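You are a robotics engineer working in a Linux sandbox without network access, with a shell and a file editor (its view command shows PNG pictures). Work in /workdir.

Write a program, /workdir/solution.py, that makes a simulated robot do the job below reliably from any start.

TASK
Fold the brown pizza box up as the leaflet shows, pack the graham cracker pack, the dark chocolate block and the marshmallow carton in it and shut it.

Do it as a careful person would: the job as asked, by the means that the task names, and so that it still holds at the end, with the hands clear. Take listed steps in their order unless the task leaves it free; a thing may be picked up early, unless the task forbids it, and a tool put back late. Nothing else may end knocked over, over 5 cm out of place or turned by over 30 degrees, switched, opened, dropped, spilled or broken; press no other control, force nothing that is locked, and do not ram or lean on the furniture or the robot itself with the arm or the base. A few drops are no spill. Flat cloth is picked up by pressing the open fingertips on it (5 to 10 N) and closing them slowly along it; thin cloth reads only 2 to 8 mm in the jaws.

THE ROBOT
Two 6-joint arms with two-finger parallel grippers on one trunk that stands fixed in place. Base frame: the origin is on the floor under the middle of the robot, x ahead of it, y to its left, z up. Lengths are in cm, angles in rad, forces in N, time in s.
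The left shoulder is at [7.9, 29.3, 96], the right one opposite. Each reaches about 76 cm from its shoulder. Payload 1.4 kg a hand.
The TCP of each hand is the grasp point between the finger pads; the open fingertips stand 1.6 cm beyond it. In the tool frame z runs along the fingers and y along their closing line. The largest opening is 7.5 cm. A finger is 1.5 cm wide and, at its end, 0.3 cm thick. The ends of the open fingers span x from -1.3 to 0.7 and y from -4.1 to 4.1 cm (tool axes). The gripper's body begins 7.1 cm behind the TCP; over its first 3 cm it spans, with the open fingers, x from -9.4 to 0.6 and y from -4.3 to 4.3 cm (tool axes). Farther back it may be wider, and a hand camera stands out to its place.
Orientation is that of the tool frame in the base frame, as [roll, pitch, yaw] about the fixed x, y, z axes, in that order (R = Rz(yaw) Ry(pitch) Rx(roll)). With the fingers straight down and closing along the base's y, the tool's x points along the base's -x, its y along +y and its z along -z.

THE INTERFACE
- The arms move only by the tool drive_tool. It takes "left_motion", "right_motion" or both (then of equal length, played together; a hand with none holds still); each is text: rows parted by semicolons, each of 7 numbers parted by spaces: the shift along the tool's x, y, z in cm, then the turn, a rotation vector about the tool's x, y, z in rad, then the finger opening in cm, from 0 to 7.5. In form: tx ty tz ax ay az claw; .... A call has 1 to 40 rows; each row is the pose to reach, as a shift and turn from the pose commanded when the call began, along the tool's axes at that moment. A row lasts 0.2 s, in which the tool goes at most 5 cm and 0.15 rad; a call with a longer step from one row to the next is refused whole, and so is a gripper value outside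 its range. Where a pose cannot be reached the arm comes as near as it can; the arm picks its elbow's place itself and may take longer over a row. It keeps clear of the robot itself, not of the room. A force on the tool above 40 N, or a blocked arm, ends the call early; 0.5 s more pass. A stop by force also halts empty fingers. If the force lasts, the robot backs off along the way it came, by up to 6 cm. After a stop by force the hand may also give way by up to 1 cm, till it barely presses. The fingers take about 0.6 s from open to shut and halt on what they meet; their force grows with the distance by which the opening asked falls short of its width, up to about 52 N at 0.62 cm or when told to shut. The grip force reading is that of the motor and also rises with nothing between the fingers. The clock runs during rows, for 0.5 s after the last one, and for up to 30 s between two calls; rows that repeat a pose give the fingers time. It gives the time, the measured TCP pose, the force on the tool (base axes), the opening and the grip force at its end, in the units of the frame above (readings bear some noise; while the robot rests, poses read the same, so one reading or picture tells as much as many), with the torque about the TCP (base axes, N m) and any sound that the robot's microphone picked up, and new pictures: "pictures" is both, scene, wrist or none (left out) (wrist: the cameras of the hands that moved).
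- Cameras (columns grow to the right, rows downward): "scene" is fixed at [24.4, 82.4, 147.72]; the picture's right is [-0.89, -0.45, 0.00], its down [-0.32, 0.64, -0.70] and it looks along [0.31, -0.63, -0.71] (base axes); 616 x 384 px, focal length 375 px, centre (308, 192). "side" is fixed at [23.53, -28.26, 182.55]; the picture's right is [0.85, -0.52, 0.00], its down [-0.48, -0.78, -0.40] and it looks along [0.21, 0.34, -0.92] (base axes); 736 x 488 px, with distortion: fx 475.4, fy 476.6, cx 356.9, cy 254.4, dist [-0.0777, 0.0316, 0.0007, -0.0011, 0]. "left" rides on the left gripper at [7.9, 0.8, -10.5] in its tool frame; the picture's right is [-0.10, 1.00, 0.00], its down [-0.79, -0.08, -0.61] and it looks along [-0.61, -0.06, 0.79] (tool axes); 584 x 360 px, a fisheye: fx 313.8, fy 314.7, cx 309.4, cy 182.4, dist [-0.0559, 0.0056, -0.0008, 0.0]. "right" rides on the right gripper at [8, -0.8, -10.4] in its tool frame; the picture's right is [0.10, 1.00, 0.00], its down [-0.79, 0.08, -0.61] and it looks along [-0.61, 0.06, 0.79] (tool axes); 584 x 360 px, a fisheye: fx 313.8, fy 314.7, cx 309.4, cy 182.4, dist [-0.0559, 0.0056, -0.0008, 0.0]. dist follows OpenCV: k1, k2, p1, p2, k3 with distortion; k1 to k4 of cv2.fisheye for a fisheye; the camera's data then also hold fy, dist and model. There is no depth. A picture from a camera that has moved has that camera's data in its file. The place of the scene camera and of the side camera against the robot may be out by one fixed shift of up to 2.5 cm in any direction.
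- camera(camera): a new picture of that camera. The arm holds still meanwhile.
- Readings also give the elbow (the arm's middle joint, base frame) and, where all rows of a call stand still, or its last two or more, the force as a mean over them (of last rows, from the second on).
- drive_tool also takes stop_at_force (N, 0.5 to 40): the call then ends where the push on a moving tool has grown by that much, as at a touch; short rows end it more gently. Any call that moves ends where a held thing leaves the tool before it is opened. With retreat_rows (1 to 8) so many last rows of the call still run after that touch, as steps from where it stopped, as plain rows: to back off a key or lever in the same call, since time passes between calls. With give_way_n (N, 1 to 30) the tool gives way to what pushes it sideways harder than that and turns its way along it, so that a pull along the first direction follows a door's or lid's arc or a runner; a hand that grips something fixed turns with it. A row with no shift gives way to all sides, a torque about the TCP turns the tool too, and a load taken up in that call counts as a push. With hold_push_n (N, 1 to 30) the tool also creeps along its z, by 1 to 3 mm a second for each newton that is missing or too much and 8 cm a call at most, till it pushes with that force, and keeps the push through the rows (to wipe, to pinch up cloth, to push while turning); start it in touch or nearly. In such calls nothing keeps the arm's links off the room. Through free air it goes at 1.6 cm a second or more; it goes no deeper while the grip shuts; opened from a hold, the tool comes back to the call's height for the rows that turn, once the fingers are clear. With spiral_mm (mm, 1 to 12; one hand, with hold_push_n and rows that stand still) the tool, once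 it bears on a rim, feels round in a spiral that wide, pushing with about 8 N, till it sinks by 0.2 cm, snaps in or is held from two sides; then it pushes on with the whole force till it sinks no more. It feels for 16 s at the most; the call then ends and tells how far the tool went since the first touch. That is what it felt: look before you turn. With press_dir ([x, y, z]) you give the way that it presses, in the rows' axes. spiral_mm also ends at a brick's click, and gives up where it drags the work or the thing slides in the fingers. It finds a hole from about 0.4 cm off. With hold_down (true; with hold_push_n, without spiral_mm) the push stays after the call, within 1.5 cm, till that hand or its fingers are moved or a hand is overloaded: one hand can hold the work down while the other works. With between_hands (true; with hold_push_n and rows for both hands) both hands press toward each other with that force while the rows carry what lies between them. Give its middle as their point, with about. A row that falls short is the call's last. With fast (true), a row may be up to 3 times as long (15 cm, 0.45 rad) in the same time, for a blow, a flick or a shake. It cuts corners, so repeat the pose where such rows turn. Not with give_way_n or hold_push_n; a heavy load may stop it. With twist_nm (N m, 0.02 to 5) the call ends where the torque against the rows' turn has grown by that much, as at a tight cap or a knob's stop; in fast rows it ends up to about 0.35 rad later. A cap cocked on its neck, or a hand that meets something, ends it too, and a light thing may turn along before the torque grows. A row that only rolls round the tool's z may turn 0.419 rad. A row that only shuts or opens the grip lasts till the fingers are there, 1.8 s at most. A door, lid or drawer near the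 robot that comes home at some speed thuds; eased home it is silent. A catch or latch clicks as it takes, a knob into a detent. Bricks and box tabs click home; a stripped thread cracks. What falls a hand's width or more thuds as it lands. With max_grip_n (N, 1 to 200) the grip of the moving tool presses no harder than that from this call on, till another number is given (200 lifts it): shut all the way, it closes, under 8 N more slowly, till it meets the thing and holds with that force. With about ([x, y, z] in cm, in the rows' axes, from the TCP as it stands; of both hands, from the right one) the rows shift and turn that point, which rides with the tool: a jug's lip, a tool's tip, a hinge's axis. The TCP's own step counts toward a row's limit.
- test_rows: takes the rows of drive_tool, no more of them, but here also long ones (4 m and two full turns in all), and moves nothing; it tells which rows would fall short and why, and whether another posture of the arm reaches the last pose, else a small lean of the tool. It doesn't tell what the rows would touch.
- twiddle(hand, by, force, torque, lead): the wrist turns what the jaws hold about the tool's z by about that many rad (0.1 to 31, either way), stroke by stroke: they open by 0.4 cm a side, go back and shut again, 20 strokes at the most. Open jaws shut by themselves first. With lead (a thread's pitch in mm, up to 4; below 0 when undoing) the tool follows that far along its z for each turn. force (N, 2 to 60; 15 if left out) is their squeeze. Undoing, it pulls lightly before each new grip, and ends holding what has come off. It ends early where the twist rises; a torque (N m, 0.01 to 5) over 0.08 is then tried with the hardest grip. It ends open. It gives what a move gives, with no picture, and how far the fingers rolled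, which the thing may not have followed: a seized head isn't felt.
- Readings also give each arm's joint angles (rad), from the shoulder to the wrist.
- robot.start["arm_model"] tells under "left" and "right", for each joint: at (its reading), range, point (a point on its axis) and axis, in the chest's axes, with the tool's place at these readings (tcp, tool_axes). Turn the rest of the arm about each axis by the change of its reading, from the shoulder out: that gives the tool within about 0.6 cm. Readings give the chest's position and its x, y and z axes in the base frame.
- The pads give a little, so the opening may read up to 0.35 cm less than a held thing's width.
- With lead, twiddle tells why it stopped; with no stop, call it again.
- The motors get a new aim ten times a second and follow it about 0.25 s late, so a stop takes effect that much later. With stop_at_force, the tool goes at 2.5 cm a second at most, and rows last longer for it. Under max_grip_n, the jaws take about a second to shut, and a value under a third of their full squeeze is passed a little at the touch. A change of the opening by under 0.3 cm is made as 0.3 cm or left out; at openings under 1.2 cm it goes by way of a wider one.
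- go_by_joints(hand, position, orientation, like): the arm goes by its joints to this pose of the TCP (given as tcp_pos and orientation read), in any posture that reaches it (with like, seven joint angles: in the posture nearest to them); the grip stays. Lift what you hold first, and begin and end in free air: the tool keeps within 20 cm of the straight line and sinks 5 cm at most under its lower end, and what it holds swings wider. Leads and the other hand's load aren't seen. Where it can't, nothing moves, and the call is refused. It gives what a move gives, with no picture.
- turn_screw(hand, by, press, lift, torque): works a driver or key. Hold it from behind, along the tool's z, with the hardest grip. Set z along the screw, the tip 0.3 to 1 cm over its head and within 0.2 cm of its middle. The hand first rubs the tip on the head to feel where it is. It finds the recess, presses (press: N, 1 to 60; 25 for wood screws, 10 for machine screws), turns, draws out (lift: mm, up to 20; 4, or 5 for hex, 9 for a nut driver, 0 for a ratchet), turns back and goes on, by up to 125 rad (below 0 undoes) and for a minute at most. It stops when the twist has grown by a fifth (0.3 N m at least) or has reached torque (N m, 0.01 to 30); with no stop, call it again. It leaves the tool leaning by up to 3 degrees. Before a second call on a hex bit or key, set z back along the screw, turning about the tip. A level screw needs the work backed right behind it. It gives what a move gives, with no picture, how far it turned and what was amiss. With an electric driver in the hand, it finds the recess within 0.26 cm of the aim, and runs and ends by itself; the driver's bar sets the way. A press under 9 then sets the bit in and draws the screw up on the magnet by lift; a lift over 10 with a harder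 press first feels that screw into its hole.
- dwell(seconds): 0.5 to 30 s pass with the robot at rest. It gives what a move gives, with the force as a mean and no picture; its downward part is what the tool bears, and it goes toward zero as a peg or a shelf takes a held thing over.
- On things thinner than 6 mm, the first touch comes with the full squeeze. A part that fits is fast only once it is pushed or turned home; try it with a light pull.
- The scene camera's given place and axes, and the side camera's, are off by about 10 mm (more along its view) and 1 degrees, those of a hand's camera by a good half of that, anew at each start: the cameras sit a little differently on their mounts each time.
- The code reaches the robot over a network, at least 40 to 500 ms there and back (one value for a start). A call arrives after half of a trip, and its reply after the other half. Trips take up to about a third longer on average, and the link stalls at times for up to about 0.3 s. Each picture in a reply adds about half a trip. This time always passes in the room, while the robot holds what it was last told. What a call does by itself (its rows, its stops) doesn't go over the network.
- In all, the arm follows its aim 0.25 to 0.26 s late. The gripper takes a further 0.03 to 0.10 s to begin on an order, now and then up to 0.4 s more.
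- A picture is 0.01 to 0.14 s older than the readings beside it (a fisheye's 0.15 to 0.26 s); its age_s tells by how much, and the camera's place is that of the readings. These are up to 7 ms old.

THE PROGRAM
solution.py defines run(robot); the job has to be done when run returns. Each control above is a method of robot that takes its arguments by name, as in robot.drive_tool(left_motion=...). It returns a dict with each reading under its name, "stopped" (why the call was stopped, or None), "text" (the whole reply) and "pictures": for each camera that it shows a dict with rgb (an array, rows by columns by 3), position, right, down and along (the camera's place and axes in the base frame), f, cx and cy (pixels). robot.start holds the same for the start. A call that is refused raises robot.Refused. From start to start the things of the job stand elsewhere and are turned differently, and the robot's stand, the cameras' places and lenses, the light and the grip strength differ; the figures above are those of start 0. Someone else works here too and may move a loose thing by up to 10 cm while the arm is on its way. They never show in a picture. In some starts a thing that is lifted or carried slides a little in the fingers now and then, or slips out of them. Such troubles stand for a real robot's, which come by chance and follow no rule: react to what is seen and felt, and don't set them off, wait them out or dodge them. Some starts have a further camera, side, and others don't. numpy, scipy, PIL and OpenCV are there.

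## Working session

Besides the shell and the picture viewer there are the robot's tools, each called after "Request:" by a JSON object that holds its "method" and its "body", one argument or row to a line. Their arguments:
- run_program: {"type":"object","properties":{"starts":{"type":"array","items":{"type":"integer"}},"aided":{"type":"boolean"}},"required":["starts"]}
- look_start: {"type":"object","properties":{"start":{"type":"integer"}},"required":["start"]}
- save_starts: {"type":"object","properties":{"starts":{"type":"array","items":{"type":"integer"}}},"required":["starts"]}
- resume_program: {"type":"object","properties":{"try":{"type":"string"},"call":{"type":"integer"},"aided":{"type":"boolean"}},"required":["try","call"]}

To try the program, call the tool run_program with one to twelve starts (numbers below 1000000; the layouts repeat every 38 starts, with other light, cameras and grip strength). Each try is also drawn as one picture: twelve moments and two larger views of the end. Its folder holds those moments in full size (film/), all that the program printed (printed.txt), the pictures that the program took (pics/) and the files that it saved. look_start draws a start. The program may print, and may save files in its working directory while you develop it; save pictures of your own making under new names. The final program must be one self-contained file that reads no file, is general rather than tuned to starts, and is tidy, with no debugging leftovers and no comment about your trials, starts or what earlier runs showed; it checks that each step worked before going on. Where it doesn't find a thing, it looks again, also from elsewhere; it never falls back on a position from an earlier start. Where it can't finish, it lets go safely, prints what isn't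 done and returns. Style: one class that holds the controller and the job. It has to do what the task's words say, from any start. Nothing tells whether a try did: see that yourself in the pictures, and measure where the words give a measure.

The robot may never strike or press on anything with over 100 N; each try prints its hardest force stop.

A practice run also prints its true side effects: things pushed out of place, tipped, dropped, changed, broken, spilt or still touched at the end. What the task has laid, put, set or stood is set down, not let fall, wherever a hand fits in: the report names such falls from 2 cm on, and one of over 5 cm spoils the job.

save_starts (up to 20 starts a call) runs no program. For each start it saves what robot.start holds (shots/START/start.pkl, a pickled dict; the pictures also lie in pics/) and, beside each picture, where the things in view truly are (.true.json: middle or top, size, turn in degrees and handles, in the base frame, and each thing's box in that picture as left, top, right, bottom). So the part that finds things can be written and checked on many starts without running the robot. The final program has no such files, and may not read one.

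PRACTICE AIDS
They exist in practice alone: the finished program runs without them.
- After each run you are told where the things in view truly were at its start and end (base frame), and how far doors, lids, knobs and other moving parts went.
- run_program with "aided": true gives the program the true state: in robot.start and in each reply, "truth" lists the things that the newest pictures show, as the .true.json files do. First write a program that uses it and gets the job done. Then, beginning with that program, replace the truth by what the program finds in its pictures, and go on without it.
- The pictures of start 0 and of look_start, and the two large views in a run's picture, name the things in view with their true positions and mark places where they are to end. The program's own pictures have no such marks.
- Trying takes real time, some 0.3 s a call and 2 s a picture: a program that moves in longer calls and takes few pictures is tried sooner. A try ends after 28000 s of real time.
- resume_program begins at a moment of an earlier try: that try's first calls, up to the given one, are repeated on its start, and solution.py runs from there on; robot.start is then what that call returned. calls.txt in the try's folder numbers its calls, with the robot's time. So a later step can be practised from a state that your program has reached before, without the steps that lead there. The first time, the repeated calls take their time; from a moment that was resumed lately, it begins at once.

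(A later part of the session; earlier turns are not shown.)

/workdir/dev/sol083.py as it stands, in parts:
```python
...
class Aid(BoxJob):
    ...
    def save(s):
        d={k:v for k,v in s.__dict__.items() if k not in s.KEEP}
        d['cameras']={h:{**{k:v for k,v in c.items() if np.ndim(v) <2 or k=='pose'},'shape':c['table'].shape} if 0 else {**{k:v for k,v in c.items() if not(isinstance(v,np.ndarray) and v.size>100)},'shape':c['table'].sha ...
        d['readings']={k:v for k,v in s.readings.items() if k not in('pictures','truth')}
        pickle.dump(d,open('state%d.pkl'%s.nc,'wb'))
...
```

```bash
cd /workdir; for s in 263 264 265; do echo == $s; head -75 runs/089_start$s/calls.txt | awk '{printf "%s:%s:%s  ", $1,$2,substr($4,1,5)}'; echo; echo ...; tail -130 runs/089_start$s/calls.txt | awk '{printf "%s:%s:%s  ", $1,$2,substr($4,1,5)}'; echo; ls runs/089_start$s/pics | grep png | tr '\n' ' ' | cut -c1-700; echo; done; cat dev/dry.py; cat dev/dryall.sh; cat dev/t93.py; grep -n -A12 "^def slack" src/a_head.py; grep -n -A14 "^def clear_of_trunk" src/a_head.py; grep -n -E "^(STORE|SNACKS|STATION|PACKING|SLIP|MOST|LOW|HIGH|EASY)" -A3 src/a_head.py
```

```text
== 263
1:1.0:go_by  2:3.7:drive  3:4.6:go_by  4:7.4:drive  5:7.7:camer  6:8.0:camer  7:8.4:camer  8:8.7:camer  9:11.7:drive  10:11.9:camer  11:16.6:drive  12:16.9:camer  13:20.2:drive  14:20.4:camer  15:29.2:drive  16:32.2:drive  17:32.4:camer  18:35.7:drive  19:35.9:camer  20:39.2:drive  21:39.4:camer  22:42.7:drive  23:42.9:camer  24:46.0:drive  25:46.2:camer  26:52.5:drive  27:59.0:drive  28:59.2:camer  29:61.9:drive  30:62.1:camer  31:71.0:drive  32:72.5:drive  33:72.7:camer  34:78.5:drive  35:78.7:camer  36:81.5:drive  37:81.8:camer  38:84.6:drive  39:84.9:camer  40:89.3:drive  41:89.5:camer  42:96.2:drive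  43:96.5:camer  44:105.8:drive  45:106.0:camer  46:106.4:camer  47:112.7:drive  48:112.9:camer  49:115.2:drive  50:119.1:drive  51:120.8:drive  52:124.7:drive  53:124.9:camer  54:128.2:drive  55:129.8:drive  56:131.9:drive  57:134.6:drive  58:134.8:camer  59:135.3:camer  60:142.9:drive  61:143.1:camer  62:144.4:drive  63:145.7:drive  64:148.1:drive  65:149.9:drive  66:151.1:dwell  67:153.0:drive  68:154.6:drive  69:155.6:go_by  70:161.2:drive  71:161.5:camer  72:161.8:camer  73:169.7:drive  74:169.9:camer  75:171.1:drive  
...
582:1519.8:drive  583:1521.1:drive  584:1523.0:drive  585:1529.4:drive  586:1529.6:camer  587:1529.9:camer  588:1535.6:drive  589:1535.8:camer  590:1540.1:drive  591:1546.7:drive  592:1546.9:camer  593:1563.2:drive  594:1567.8:drive  595:1568.0:camer  596:1569.6:drive  597:1571.5:drive  598:1572.4:drive  599:1575.8:drive  600:1576.7:drive  601:1577.6:drive  602:1580.2:drive  603:1581.5:drive  604:1585.7:drive  605:1585.9:camer  606:1586.2:camer  607:1590.8:drive  608:1591.0:camer  609:1595.2:drive  610:1602.7:drive  611:1603.0:camer  612:1605.9:drive  613:1606.1:camer  614:1607.6:drive  615:1609.6:drive  616:1610.7:drive  617:1615.8:drive  618:1616.0:camer  619:1617.6:drive  620:1621.5:drive  621:1626.9:drive  622:1647.6:dwell  623:1651.5:drive  624:1653.5:drive  625:1654.6:drive  626:1656.1:drive  627:1658.8:drive  628:1660.2:drive  629:1664.0:drive  630:1671.1:drive  631:1671.4:camer  632:1671.7:camer  633:1675.9:drive  634:1676.1:camer  635:1679.0:drive  636:1685.1:drive  637:1685.3:camer  638:1694.4:drive  639:1694.6:camer  640:1696.1:drive  641:1698.1:drive  642:1699.0:drive  643:1701.1:drive  644:1702.0:drive  645:1703.0:drive  646:1705.3:drive  647:1706.6:drive  648:1714.3:drive  649:1714.5:camer  650:1714.9:camer  651:1718.4:drive  652:1718.6:camer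  653:1721.7:drive  654:1730.0:drive  655:1730.2:camer  656:1737.5:drive  657:1737.7:camer  658:1739.3:drive  659:1742.3:drive  660:1743.4:drive  661:1746.6:drive  662:1746.8:camer  663:1748.4:drive  664:1752.3:drive  665:1759.8:drive  666:1780.5:dwell  667:1784.7:drive  668:1786.9:drive  669:1788.0:drive  670:1789.9:drive  671:1792.7:drive  672:1794.0:drive  673:1797.2:drive  674:1801.7:drive  675:1802.0:camer  676:1802.3:camer  677:1806.1:drive  678:1806.3:camer  679:1808.7:drive  680:1815.4:drive  681:1815.6:camer  682:1822.0:drive  683:1822.2:camer  684:1823.8:drive  685:1825.9:drive  686:1827.0:drive  687:1830.5:drive  688:1830.7:camer  689:1832.3:drive  690:1836.3:drive  691:1841.6:drive  692:1847.4:dwell  693:1849.9:drive  694:1851.6:drive  695:1852.8:drive  696:1854.7:drive  697:1857.5:drive  698:1858.9:drive  699:1862.1:drive  700:1866.4:drive  701:1866.7:camer  702:1867.1:camer  703:1872.3:drive  704:1872.5:camer  705:1876.6:drive  706:1883.3:drive  707:1883.6:camer  708:1904.6:dwell  709:1906.6:drive  710:1908.1:drive  711:1914.5:drive  
000_left.png 000_right.png 000_scene.png 000_side.png 006_scene.png 007_side.png 008_scene.png 009_side.png 011_left.png 014_left.png 016_left.png 020_left.png 023_left.png 025_left.png 028_left.png 030_left.png 035_right.png 037_right.png 041_right.png 044_right.png 046_right.png 049_right.png 051_right.png 054_right.png 057_scene.png 058_side.png 061_right.png 067_right.png 073_scene.png 074_side.png 077_right.png 089_scene.png 090_side.png 092_right.png 104_scene.png 105_side.png 107_right.png 119_scene.png 120_side.png 124_left.png 132_scene.png 133_side.png 135_left.png 138_right.png 142_left.png 153_scene.png 154_side.png 156_left.png 159_right.png 163_left.png 171_scene.png 172_side.p

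== 264
1:1.0:go_by  2:4.5:drive  3:5.5:go_by  4:8.0:drive  5:8.2:camer  6:8.6:camer  7:8.9:camer  8:9.3:camer  9:13.3:drive  10:13.5:camer  11:19.3:drive  12:19.5:camer  13:26.8:drive  14:27.1:camer  15:30.6:drive  16:30.8:camer  17:35.0:drive  18:35.2:camer  19:37.9:drive  20:38.1:camer  21:41.4:drive  22:41.6:camer  23:48.3:drive  24:48.6:camer  25:57.2:drive  26:61.3:drive  27:61.6:camer  28:66.2:drive  29:66.5:camer  30:69.5:drive  31:69.8:camer  32:75.8:drive  33:76.0:camer  34:79.1:drive  35:79.3:camer  36:82.7:drive  37:82.9:camer  38:86.4:drive  39:86.6:camer  40:89.4:drive  41:89.6:camer  42:96.4:drive  43:96.7:camer  44:97.0:camer  45:104.0:drive  46:104.2:camer  47:105.7:drive  48:107.0:drive  49:109.3:drive  50:116.0:drive  51:118.8:drive  52:122.3:drive  53:122.5:camer  54:122.9:camer  55:129.6:drive  56:129.9:camer  57:131.4:drive  58:132.7:drive  59:135.1:drive  60:141.8:drive  61:144.5:drive  62:148.2:drive  63:148.5:camer  64:148.9:camer  65:155.4:drive  66:155.6:camer  67:157.1:drive  68:158.4:drive  69:160.7:drive  70:167.4:drive  71:170.2:drive  72:173.9:drive  73:174.1:camer  74:174.5:camer  75:181.1:drive  
...
733:1902.2:drive  734:1906.3:drive  735:1913.9:drive  736:1934.6:dwell  737:1938.7:drive  738:1940.7:drive  739:1941.8:drive  740:1943.7:drive  741:1946.3:drive  742:1947.6:drive  743:1951.4:drive  744:1956.0:drive  745:1956.2:camer  746:1956.5:camer  747:1961.1:drive  748:1961.3:camer  749:1964.7:drive  750:1969.2:drive  751:1969.5:camer  752:1976.8:drive  753:1981.9:drive  754:1982.1:camer  755:1983.6:drive  756:1985.5:drive  757:1986.5:drive  758:1988.8:drive  759:1989.8:drive  760:1990.7:drive  761:1993.2:drive  762:1994.6:drive  763:1999.6:drive  764:1999.8:camer  765:2000.2:camer  766:2005.2:drive  767:2005.4:camer  768:2009.8:drive  769:2015.3:drive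  770:2015.5:camer  771:2017.8:drive  772:2018.0:camer  773:2019.6:drive  774:2022.7:drive  775:2023.9:drive  776:2026.4:drive  777:2026.6:camer  778:2028.0:drive  779:2031.9:drive  780:2037.2:drive  781:2042.9:dwell  782:2045.5:drive  783:2047.6:drive  784:2048.7:drive  785:2050.7:drive  786:2053.4:drive  787:2054.8:drive  788:2057.3:drive  789:2062.7:drive  790:2062.9:camer  791:2063.2:camer  792:2068.1:drive  793:2068.3:camer  794:2071.5:drive  795:2076.8:drive  796:2077.0:camer  797:2086.5:drive  798:2086.8:camer  799:2089.0:drive  800:2093.0:drive  801:2094.6:drive  802:2098.5:drive  803:2098.7:camer  804:2102.4:drive  805:2103.9:drive  806:2106.3:drive  807:2111.1:drive  808:2111.3:camer  809:2120.9:drive  810:2121.2:camer  811:2122.4:drive  812:2123.8:drive  813:2126.2:drive  814:2128.8:drive  815:2130.0:dwell  816:2131.9:drive  817:2133.5:drive  818:2134.4:go_by  819:2139.3:drive  820:2139.6:camer  821:2139.9:camer  822:2147.3:drive  823:2147.6:camer  824:2148.8:drive  825:2150.2:drive  826:2152.5:drive  827:2160.4:drive  828:2162.9:drive  829:2166.8:drive  830:2167.0:camer  831:2167.4:camer  832:2174.9:drive  833:2175.2:camer  834:2176.5:drive  835:2177.8:drive  836:2180.2:drive  837:2188.5:drive  838:2191.0:drive  839:2194.7:drive  840:2194.9:camer  841:2195.3:camer  842:2202.7:drive  843:2202.9:camer  844:2204.2:drive  845:2205.5:drive  846:2207.9:drive  847:2215.8:drive  848:2218.4:drive  849:2222.1:drive  850:2222.3:camer  851:2222.7:camer  852:2230.2:drive  853:2230.4:camer  854:2231.8:drive  855:2233.1:drive  856:2235.5:drive  857:2243.8:drive  858:2246.3:drive  859:2249.8:drive  860:2250.0:camer  861:2250.4:camer  862:2252.0:dwell  
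000_left.png 000_right.png 000_scene.png 000_side.png 006_scene.png 007_side.png 008_scene.png 009_side.png 011_left.png 014_left.png 017_left.png 019_left.png 022_left.png 024_left.png 027_left.png 030_left.png 034_right.png 037_right.png 039_right.png 042_right.png 044_right.png 047_right.png 049_right.png 052_right.png 055_scene.png 056_side.png 059_right.png 068_scene.png 069_side.png 072_right.png 080_scene.png 081_side.png 083_right.png 092_scene.png 093_side.png 095_right.png 104_scene.png 105_side.png 107_right.png 119_scene.png 120_side.png 122_right.png 131_scene.png 132_side.png 134_right.png 142_scene.png 143_side.png 145_right.png 153_scene.png 154_side.png 156_right.png 164_sce

== 265
1:0.9:go_by  2:5.6:drive  3:6.4:go_by  4:7.8:drive  5:7.9:camer  6:8.1:camer  7:8.3:camer  8:8.5:camer  9:14.3:drive  10:14.4:camer  11:18.9:drive  12:19.0:camer  13:24.8:drive  14:24.9:camer  15:27.6:drive  16:27.7:camer  17:31.6:drive  18:31.7:camer  19:36.0:drive  20:36.2:camer  21:39.5:drive  22:39.6:camer  23:41.9:drive  24:42.0:camer  25:51.7:drive  26:55.0:drive  27:55.1:camer  28:58.0:drive  29:58.1:camer  30:61.2:drive  31:61.3:camer  32:67.4:drive  33:67.5:camer  34:69.8:drive  35:70.0:camer  36:72.5:drive  37:72.6:camer  38:74.9:drive  39:75.0:camer  40:76.9:drive  41:77.0:camer  42:83.1:drive  43:83.2:camer  44:83.4:camer  45:92.0:drive  46:92.1:camer  47:93.2:drive  48:94.5:drive  49:97.7:drive  50:100.4:drive  51:107.0:drive  52:109.0:drive  53:112.6:drive  54:114.0:drive  55:121.4:drive  56:121.5:camer  57:121.7:camer  58:126.8:drive  59:126.9:camer  60:131.7:drive  61:134.5:drive  62:134.6:camer  63:140.3:drive  64:148.2:drive  65:148.3:camer  66:149.5:drive  67:150.7:drive  68:152.5:drive  69:156.3:drive  70:159.2:drive  71:167.0:drive  72:167.1:camer  73:167.3:camer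  74:172.1:drive  75:172.2:camer  
...
624:1625.7:drive  625:1627.2:drive  626:1629.2:drive  627:1634.3:drive  628:1634.4:camer  629:1640.9:drive  630:1641.0:camer  631:1642.3:drive  632:1643.4:dwell  633:1644.2:drive  634:1645.7:drive  635:1646.6:go_by  636:1649.9:drive  637:1650.0:camer  638:1659.6:drive  639:1663.5:drive  640:1663.6:camer  641:1672.7:drive  642:1676.9:drive  643:1677.0:camer  644:1683.3:drive  645:1683.4:camer  646:1683.6:camer  647:1688.7:drive  648:1688.8:camer  649:1690.2:drive  650:1691.3:dwell  651:1692.1:drive  652:1693.5:drive  653:1694.5:go_by  654:1701.2:drive  655:1701.3:camer  656:1710.9:drive  657:1713.1:drive  658:1713.2:camer  659:1722.4:drive  660:1725.0:drive  661:1725.2:camer  662:1730.2:drive  663:1730.3:camer  664:1730.5:camer  665:1735.5:drive  666:1735.6:camer  667:1737.7:drive  668:1738.8:dwell  669:1739.7:drive  670:1741.1:drive  671:1742.0:go_by  672:1750.7:drive  673:1754.5:drive  674:1754.6:camer  675:1764.2:drive  676:1768.8:drive  677:1768.9:camer  678:1778.1:drive  679:1782.4:drive  680:1782.5:camer  681:1788.5:drive  682:1788.6:camer  683:1788.8:camer  684:1793.8:drive  685:1793.9:camer  686:1795.0:drive  687:1796.1:dwell  688:1796.9:drive  689:1798.4:drive  690:1799.3:go_by  691:1806.3:drive  692:1806.4:camer  693:1814.1:drive  694:1814.2:camer  695:1815.7:drive  696:1815.8:camer  697:1821.8:drive  698:1821.9:camer  699:1822.1:camer  700:1823.3:go_by  701:1831.5:drive  702:1831.6:camer  703:1833.8:drive  704:1837.3:drive  705:1838.7:drive  706:1842.5:drive  707:1842.6:camer  708:1844.0:drive  709:1847.8:drive  710:1850.5:drive  711:1851.9:drive  712:1853.9:drive  713:1862.2:drive  714:1866.7:drive  715:1866.8:camer  716:1871.3:drive  717:1871.5:camer  718:1871.6:camer  719:1875.8:drive  720:1876.0:camer  721:1879.6:drive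  722:1884.4:drive  723:1884.5:camer  724:1889.4:drive  725:1889.5:camer  726:1892.0:drive  727:1892.2:camer  728:1898.6:drive  729:1898.7:camer  730:1898.9:camer  731:1907.6:drive  732:1907.7:camer  733:1909.8:drive  734:1913.2:drive  735:1914.6:drive  736:1918.7:drive  737:1918.8:camer  738:1920.2:drive  739:1924.0:drive  740:1926.6:drive  741:1928.2:drive  742:1930.3:drive  743:1938.5:drive  744:1944.4:drive  745:1944.5:camer  746:1946.7:drive  747:1946.8:camer  748:1948.7:drive  749:1948.8:camer  750:1954.8:drive  751:1954.9:camer  752:1955.1:camer  753:1956.5:dwell  
000_left.png 000_right.png 000_scene.png 000_side.png 006_scene.png 007_side.png 008_scene.png 009_side.png 012_left.png 014_left.png 017_left.png 019_left.png 022_left.png 024_left.png 027_left.png 029_left.png 033_right.png 036_right.png 038_right.png 041_right.png 043_right.png 046_right.png 048_right.png 050_right.png 053_scene.png 054_side.png 057_left.png 071_scene.png 072_side.png 074_left.png 078_right.png 083_left.png 092_scene.png 093_side.png 095_left.png 099_right.png 103_left.png 109_right.png 130_scene.png 131_side.png 133_left.png 137_right.png 140_left.png 151_scene.png 152_side.png 154_left.png 157_right.png 161_left.png 172_scene.png 173_side.png 175_left.png 178_right.png 

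import sys,os;sys.path.insert(0,'/workdir/dev')
from full import *
import pickle,time
from cam import truth,start
np.set_printoptions(precision=1,suppress=True,linewidth=200)
AB={n:''.join(w[0] for w in n.split()) for n in [*PANELS,*SNACKS,'box']};AB['far wing']='fW';AB['near wing']='nW'
class Dry(BoxJob):
    def __init__(s,n):
        class F: start=start(n)
        BoxJob.__init__(s,F);s.n=n;s.out=[];s.worst=9
    def survey(s):
        T=truth(s.n);pics=list(s.cameras.values());s.find_table(pics);s.choose_parking()
        s.find('box',pics);off=s.box[:2]-T['brown pizza box']['centre'][:2];s.top=s.top-off
        assert s.find('leaflet',pics);v=s.value('leaflet')-np.r_[off,0];s.state[:]=0;s.assume('leaflet',v);s.assume('table',74)
        for n in('box',*SNACKS):
            t=T.get({'box':'brown pizza box'}.get(n,n))
            if t: s.assume(n,[*t['centre'][:2],np.radians(t['yaw'])])
            else: s.assume(n,[35,-30,0]);s.out+=['?'+AB[n]]
        s.found={'leaflet',*SNACKS};s.park(*HANDS);s.out+=['@%.0f,%.0f,%.1f'%tuple(s.box)]
    def call(s,*a,**k): pass
    def take_bearing(s,h): s.aim[h]=chain(h,s.joints(h))[:2]
    def leading(s,h,q,l): return q
    def press(s,h,pivot,R,order,gap,finger,*a,**k): s.move(h,pivot,np.array(R),gap,at=pad(gap,-finger));s.readings[h+'_finger_gap']=gap-.2
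    def drive(s,h,q,gaps,speed,**k):
        if len(q)>1 and np.abs(np.diff(q,axis=0)).max()>1.5: s.out+=['JUMP']
        s.worst=min(s.worst,q[:,2].min())
        s.readings[h+'_joint angles']=np.insert(q[-1],2,0);s.take_bearing(h);s.gap[h]=s.readings[h+'_finger_gap']=np.ravel(gaps)[-1]
        o=OTHER[h];a=s.apart(s.balls(h,q,s.gap[h]),s.balls(o,s.joints(o),s.gap[o])).min()
        if a<-1.5: s.out+=['HIT%.1f:%s'%(a,sys._getframe(2).f_code.co_name)]
    def hover(s,h,tip,R,gap,at=TIP,thing=0): s.travel(h,s.joints_for(h,np.array(tip,float),R,at),gap)
    def overview(s): s.park(*HANDS)
    def observe(s,g=({},)):
        for n,a in g[0].items(): s.assume(n,a)
        s.overview()
    def seek(s,n,p): s.found.add(n)
    def check_grip(s,*a): pass
    def glance(s,*a): return True
    def seat_tabs(s,*a): BoxJob.seat_tabs(s,*a);s.locked={'front wall':90}
    def pinch(s,h,tips,R,gaps=0,force=0,finger=0): s.move(h,tips,R,0)
    def locate(s,*N):
      for n in N:
        if n not in s.found:
            o,R=s.box_frame();s.assume(n,[*(o+R[:,1]*SNACKS[n][1][2])[:2],s.box[2]]);s.found.add(n);s.packed.add(n)
    def slide(s,t,g,*a):
        s.out+=['[%s%s>%.0f,%.0f,%.1f]'%('' if t=='box' else AB[t],'' if t=='box' else '%.0f,%.0f'%tuple(s.value(t)[:2]),*g)];BoxJob.slide(s,t,g,*a)
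    def carry(s,n,h,g,l,way):
        if len(way)==2:
            o,R=s.box_frame();p=o+R@way[-1];A=R@l@g.T;goal=[*p[:2],np.arctan2(A[1,0],A[0,0])]
            s.out+=['{%s%.0f,%.0f>%.0f,%.0f}'%(AB[n],*s.value(n)[:2],*p[:2])]
        BoxJob.carry(s,n,h,g,l,way)
        if len(way)==2: s.assume(n,goal)
    def arrange(s,t,planner,ideal):
        r=BoxJob.arrange(s,t,planner,ideal);s.cost=planner()[0];return r
    def attempt(s,action,*a):
        if action.__name__!='slide' and getattr(s,'cost',0)>7: s.out+=['%s:%s=%.0f'%(action.__name__[:5],AB[a[0]],s.cost)]
        try: action(*a)
        except RuntimeError as e:
            import traceback
            s.out+=['!%s:%s %s %s'%(action.__name__,AB[a[0]],e,[f.lineno for f in traceback.extract_tb(e.__traceback__)[1:3]])]
            for h in HANDS: s.readings[h+'_joint angles']=np.insert(s.parked[h],2,0);s.take_bearing(h)
            s.busy.clear()
    def release(s): pass
if __name__=='__main__':
  for n in map(int,sys.argv[1:]):
    t0=time.time();d=Dry(n);import io,contextlib;f=io.StringIO()
    with contextlib.redirect_stdout(f): d.work()
    d.out+=[f.getvalue()[:110].strip()];print(n,'%.0fs'%(time.time()-t0),'elb%.2f'%d.worst,*d.out,flush=True)
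cd /workdir; export OMP_NUM_THREADS=1; echo "$@" | tr ' ' '\n' | xargs -P 2 -n 1 python3 dev/dry.py
from dry import *
d=Dry(180);d.survey()
d.assume('box',[43,5.6,np.radians(34)])
for n,a in {'near side':89,'far side':89,'near front ear':90,'far front ear':90,'near back ear':88,'far back ear':89,'front wall':90,'wall top':84,'inner wall':96,'back wall':12,'lid':17,'lid flap':65,'near wing':87,'far wing':91}.items(): d.assume(n,a)
o,R=d.box_frame()
for n in SNACKS: d.assume(n,[*(o+R[:,1]*SNACKS[n][1][2])[:2],d.box[2]]);d.packed.add(n)
print(d.value('leaflet'),d.parked)
pickle.dump(d.__dict__|{'robot':None},open('/tmp/d180.pkl','wb'))
for bw,li in((12,17),(8,12),(16,17),(20,17),(25,15)):
  for box in([43,5.6,34],[44.5,4.1,34],[44,8,12]):
    d.assume('box',np.multiply(box,[1,1,1/57.3]));d.assume('back wall',bw);d.assume('lid',li);d.tried=[]
    c,hand,R,finger,ahead=d.plan_shut('lid')
    states, reaches, gaps = d.lid_stages()
    spot,way=d.on_face('lid',states[0],0,reaches[0]);tip=just_touching('lid',states[0],spot,R[0],gaps[0],-way,-finger)
    q=d.joints_for(hand,tip+2.5*Y-6*R[0,:,2],R[0],pad(gaps[0],-finger));q0=d.joints_for(hand,spot+2.5*Y-6*R[0,:,2],R[0],pad(gaps[0],-finger))
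    B=d.balls(hand,q,gaps[0])
    print(bw,li,box,'c%.1f'%c,hand,'spot',spot,'tip',tip,'room %.1f %.1f trunk %.1f slack %.2f'%(d.room(B),d.room(d.balls(hand,q0,2)),clear_of_trunk(B),slack(q)),B[0,2]-74)
112:def slack(q):
113-    """How far the joints are from their ends; a nearly straight elbow counts as an end."""
114-    return np.minimum(np.minimum(q - LOW, HIGH - q).min(-1), .5 * (q[..., 2] - .65))
115-
116-
117-def finger_section(depth):
118-    """Least x, greatest x and thickness of a finger, so far behind its tip."""
119-    return -.8 - .78 * depth, .7 + 0 * depth, np.minimum(.3 + .23 * depth, 1.4)
120-
121-
122-def finger_balls():
123-    balls = []
124-    for depth, count in ((.3, 2), (1.2, 3), (2.4, 3), (3.8, 3), (5.4, 4), (7.2, 4)):
162:def clear_of_trunk(balls):
163-    """Free space between the robot's body and a hand and forearm, less what they should keep."""
164-    blocks = ((0, 0, 82), (16.5, 45, 5.5)), ((-6, 0, 100), (8, 13, 60)), ((6, 30, 92), (8, 7, 7)), ((6, -30, 92), (8, 7, 7))
165-    outer = np.r_[:len(RADII) - len(LINKS), -7:0]
166-    return np.min([(distance_to_block(balls[..., outer, :], (middle, np.eye(3), half)) - RADII[outer]).min(-1) for middle, half in blocks], 0) - .3
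167-
168-
169-# ---------------------------------------------------------------- the blank
170-
171-CARD = .3
172-
173-
174-def mirrored(outline, x=1, y=1):
175-    return (np.array(outline) * [x, y])[::x * y]
176-
22:LOW = np.array([-2.58, -1.54, 0.035, -1.536, 0.035, -2.06])
23:HIGH = np.array([3.02, 2.06, 3.05, 1.536, 3.107, 2.06])
24-STIFF = np.array([80., 80, 80, 10, 10, 10])
25-FLEX = .1
26:MOST_LAG, MOST_TWIST = 11., .32
27-TOOL = np.array([[0., 0, 1], [0, 1, 0], [-1, 0, 0]])
28-TIP = np.array([-.05, 0, 1.6])
29-X, Y, Z = np.eye(3)
--
142:EASY, COLLIDING, HOPELESS = 6, 20, 40
143-
144-
145-def arm_balls(hand, q, gap):
--
269:SLIP = 1.2
270-# how far from its edge the inner finger stands while a flap is squeezed, how far the hand then rolls, and the places along the flap
271-SQUEEZES = {'near side': (6.7, 28, (0, -4, 4)), 'far side': (6.7, 28, (0, -4, 4)), 'inner wall': (5.6, 34, (-2, 2)), 'lid flap': (6, 30, (0, -3, 3))}
272-# where the blank is held down while a side is lifted, while it is creased and while the front is folded, each with a cost
--
315:STATION, PACKING_STATION, STORE = (41, 8, 0), (43, 7, .1), (43, -31, 0)
316-# in the order of packing: half sizes; the middle's y in the box as it passes the rim, as it lands and at the end
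317:SNACKS = {'dark chocolate block': (np.array([5.5, 1.9, .85]), (-3.7, -3.9, -3.9)),
318-          'marshmallow carton': (np.array([6, 1.9, 1.3]), (1.6, 1.6, -.7)),
319-          'graham cracker pack': (np.array([6.25, 2.7, 1.1]), (4.6, 5.5, 4.8))}
```

View /workdir/runs/089_start263/film.png

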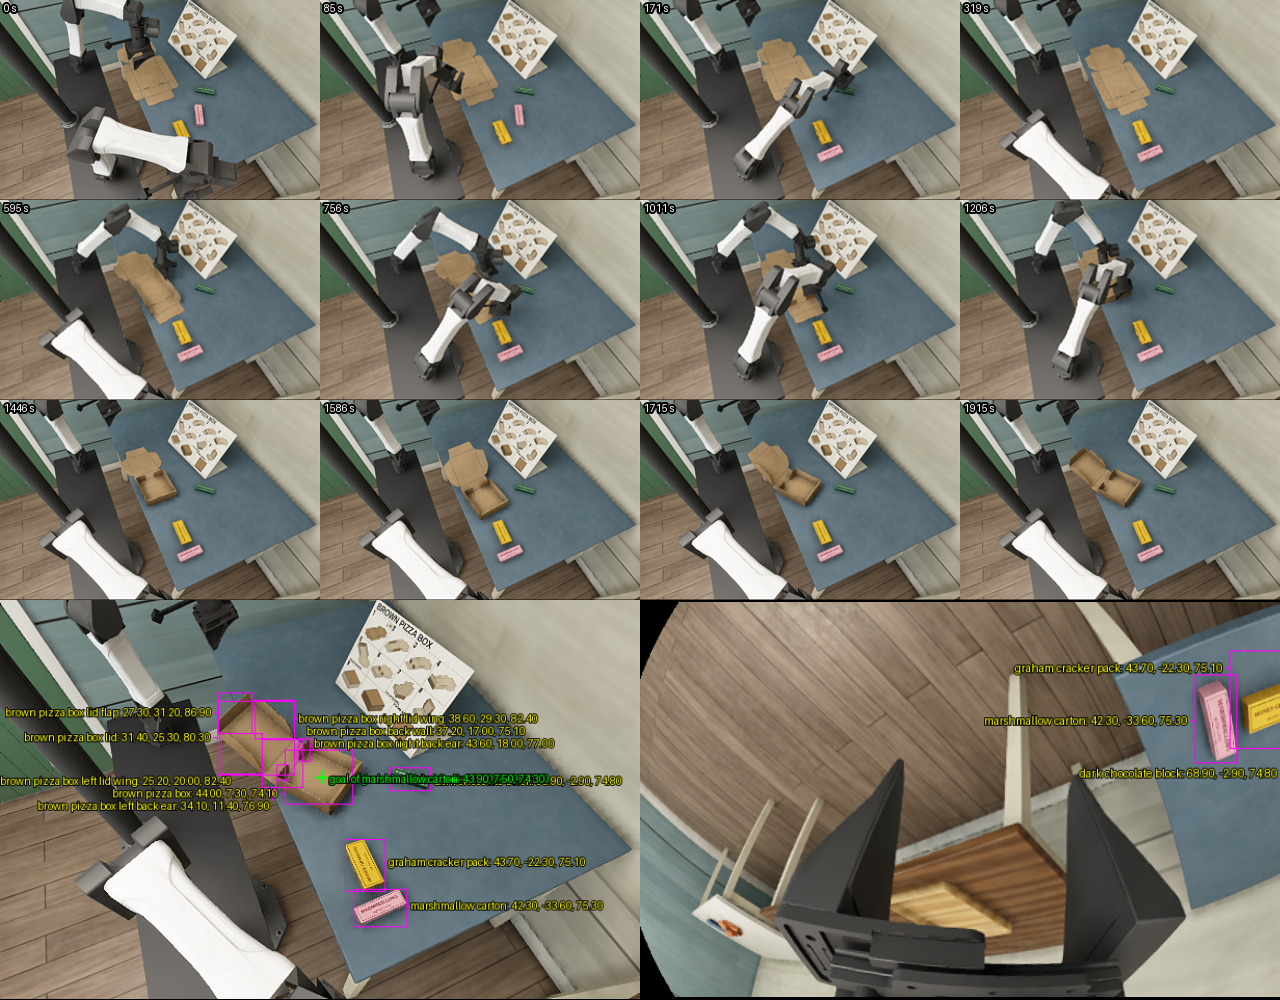

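View /workdir/runs/089_start265/film.png

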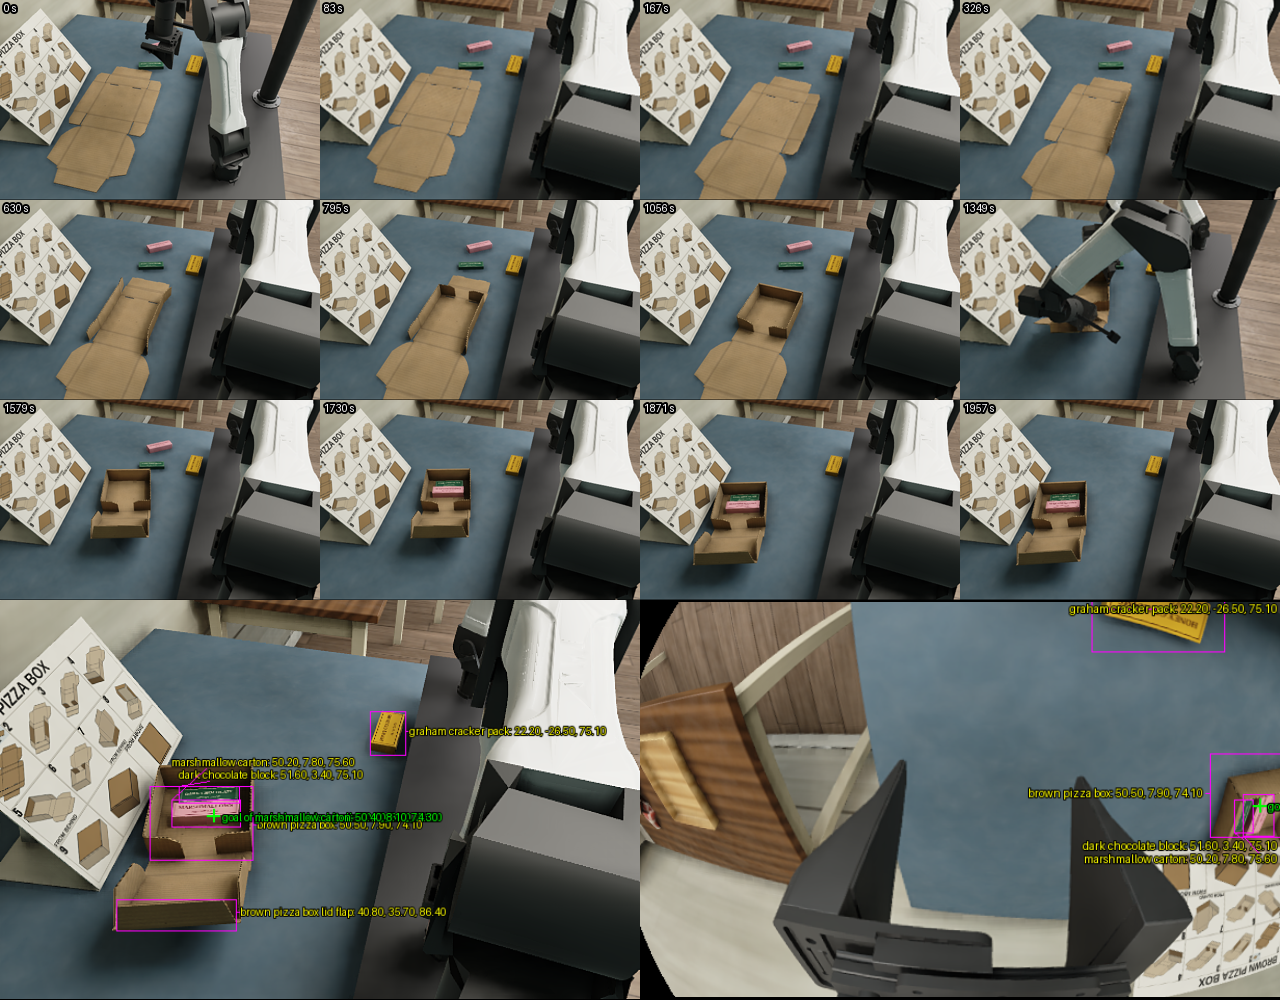

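```bash
cd /workdir; python3 - <<'E'
from PIL import Image
import glob
def near(run,cam,lo,hi): return [f for f in sorted(glob.glob(f'runs/{run}/pics/*_{cam}.png')) if lo<=int(f.split('/')[-1].split('_')[0])<=hi]
fs=near('089_start264','right',56,96)[:4]+near('089_start263','right',66,95)[:3]+near('089_start264','side',56,70)[:1]+near('089_start265','right',740,990)[-12:][::3]
print(fs)
W=Image.new('RGB',(4*480,3*300))
for i,f in enumerate(fs[:12]): W.paste(Image.open(f).resize((480,300)),(i%4*480,i//4*300))
W.save('view/b.png')
E
sed -n 60,111p src/a_head.py; ls runs/089_start264/film; grep -l -i "slide" runs/*/printed.txt | tail -20
```

```text
['runs/089_start264/pics/059_right.png', 'runs/089_start264/pics/072_right.png', 'runs/089_start264/pics/083_right.png', 'runs/089_start264/pics/095_right.png', 'runs/089_start263/pics/067_right.png', 'runs/089_start263/pics/077_right.png', 'runs/089_start263/pics/092_right.png', 'runs/089_start264/pics/056_side.png', 'runs/089_start265/pics/740_right.png', 'runs/089_start265/pics/763_right.png', 'runs/089_start265/pics/775_right.png', 'runs/089_start265/pics/797_right.png']
def unit(v):
    return v / (length(v)[..., None] + 1e-12)


def grid(*values):
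    """All combinations of the values, one flat array for each."""
    return [a.ravel().astype(float) for a in np.meshgrid(*values, indexing='ij')]


def leaning(lean, toward, camera):
    """Axes of a hand that points down, its camera at one bearing, and is then leaned toward another."""
    lean, toward, camera = np.radians(np.broadcast_arrays(lean, toward, camera))
    return turn(2, toward) @ turn(1, lean) @ turn(2, camera - toward) @ DOWN


def chain(hand, q):
    """TCP, tool axes, and each joint's origin and axis."""
    s = SIGN[hand]
    R0 = turn(2, s * q[..., 0])
    R1 = R0 @ turn(1, q[..., 1])
    R2 = R1 @ turn(1, q[..., 2] - np.pi / 2)
    R3 = R2 @ turn(1, q[..., 3])
    R = R3 @ turn(2, s * (np.pi / 2 - q[..., 4])) @ turn(0, s * q[..., 5]) @ TOOL
    shoulder = CHEST - 30 * s * Y + 2 * R0[..., 0]
    elbow = shoulder + UPPER * R1[..., 2]
    wrist = elbow + FORE[0] * R2[..., 0] + FORE[1] * R2[..., 2]
    flange = wrist + WRIST * R3[..., 0]
    origins = np.stack([shoulder - 2 * R0[..., 0], shoulder, elbow, wrist, flange, flange], -2)
    axes = np.stack([s * R0[..., 2], R0[..., 1], R0[..., 1], R0[..., 1], -s * R3[..., 2], s * R[..., 2]], -2)
    return flange + apply(R, FLANGE), R, origins, axes


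def inverse(hand, p, R):
    """Joint angles of a pose; beyond the reach, the elbow's angle falls far below its range."""
    s = SIGN[hand]
    w = p - apply(R, FLANGE) - CHEST + 30 * s * Y
    swing = np.arctan2(w[..., 1], w[..., 0])
    M = turn(2, -swing) @ R @ TOOL.T
    pitch = np.arctan2(-M[..., 2, 0], M[..., 0, 0])
    yaw = np.arcsin(np.clip(M[..., 1, 0], -1, 1))
    roll = np.arctan2(-M[..., 1, 2], M[..., 1, 1])
    out = np.hypot(w[..., 0], w[..., 1]) - 2 - WRIST * np.cos(pitch)
    up = w[..., 2] + WRIST * np.sin(pitch)
    fore = np.hypot(*FORE)
    c = (out ** 2 + up ** 2 - UPPER ** 2 - fore ** 2) / (2 * UPPER * fore)
    bend = np.arccos(np.clip(c, -1, 1))
    shoulder = np.arctan2(out, up) - np.arctan2(fore * np.sin(bend), UPPER + fore * np.cos(bend))
    elbow = bend + np.arctan2(FORE[1], FORE[0])
    wrist = pitch - shoulder - elbow + np.pi / 2
    return np.stack([s * swing, shoulder, np.where(c < 1, elbow, -c), wrist, np.pi / 2 - s * yaw, s * roll], -1)


00_0s.png
01_104s.png
02_238s.png
03_484s.png
04_680s.png
05_952s.png
06_1253s.png
07_1449s.png
08_1693s.png
09_1956s.png
10_2167s.png
11_2252s.png
```

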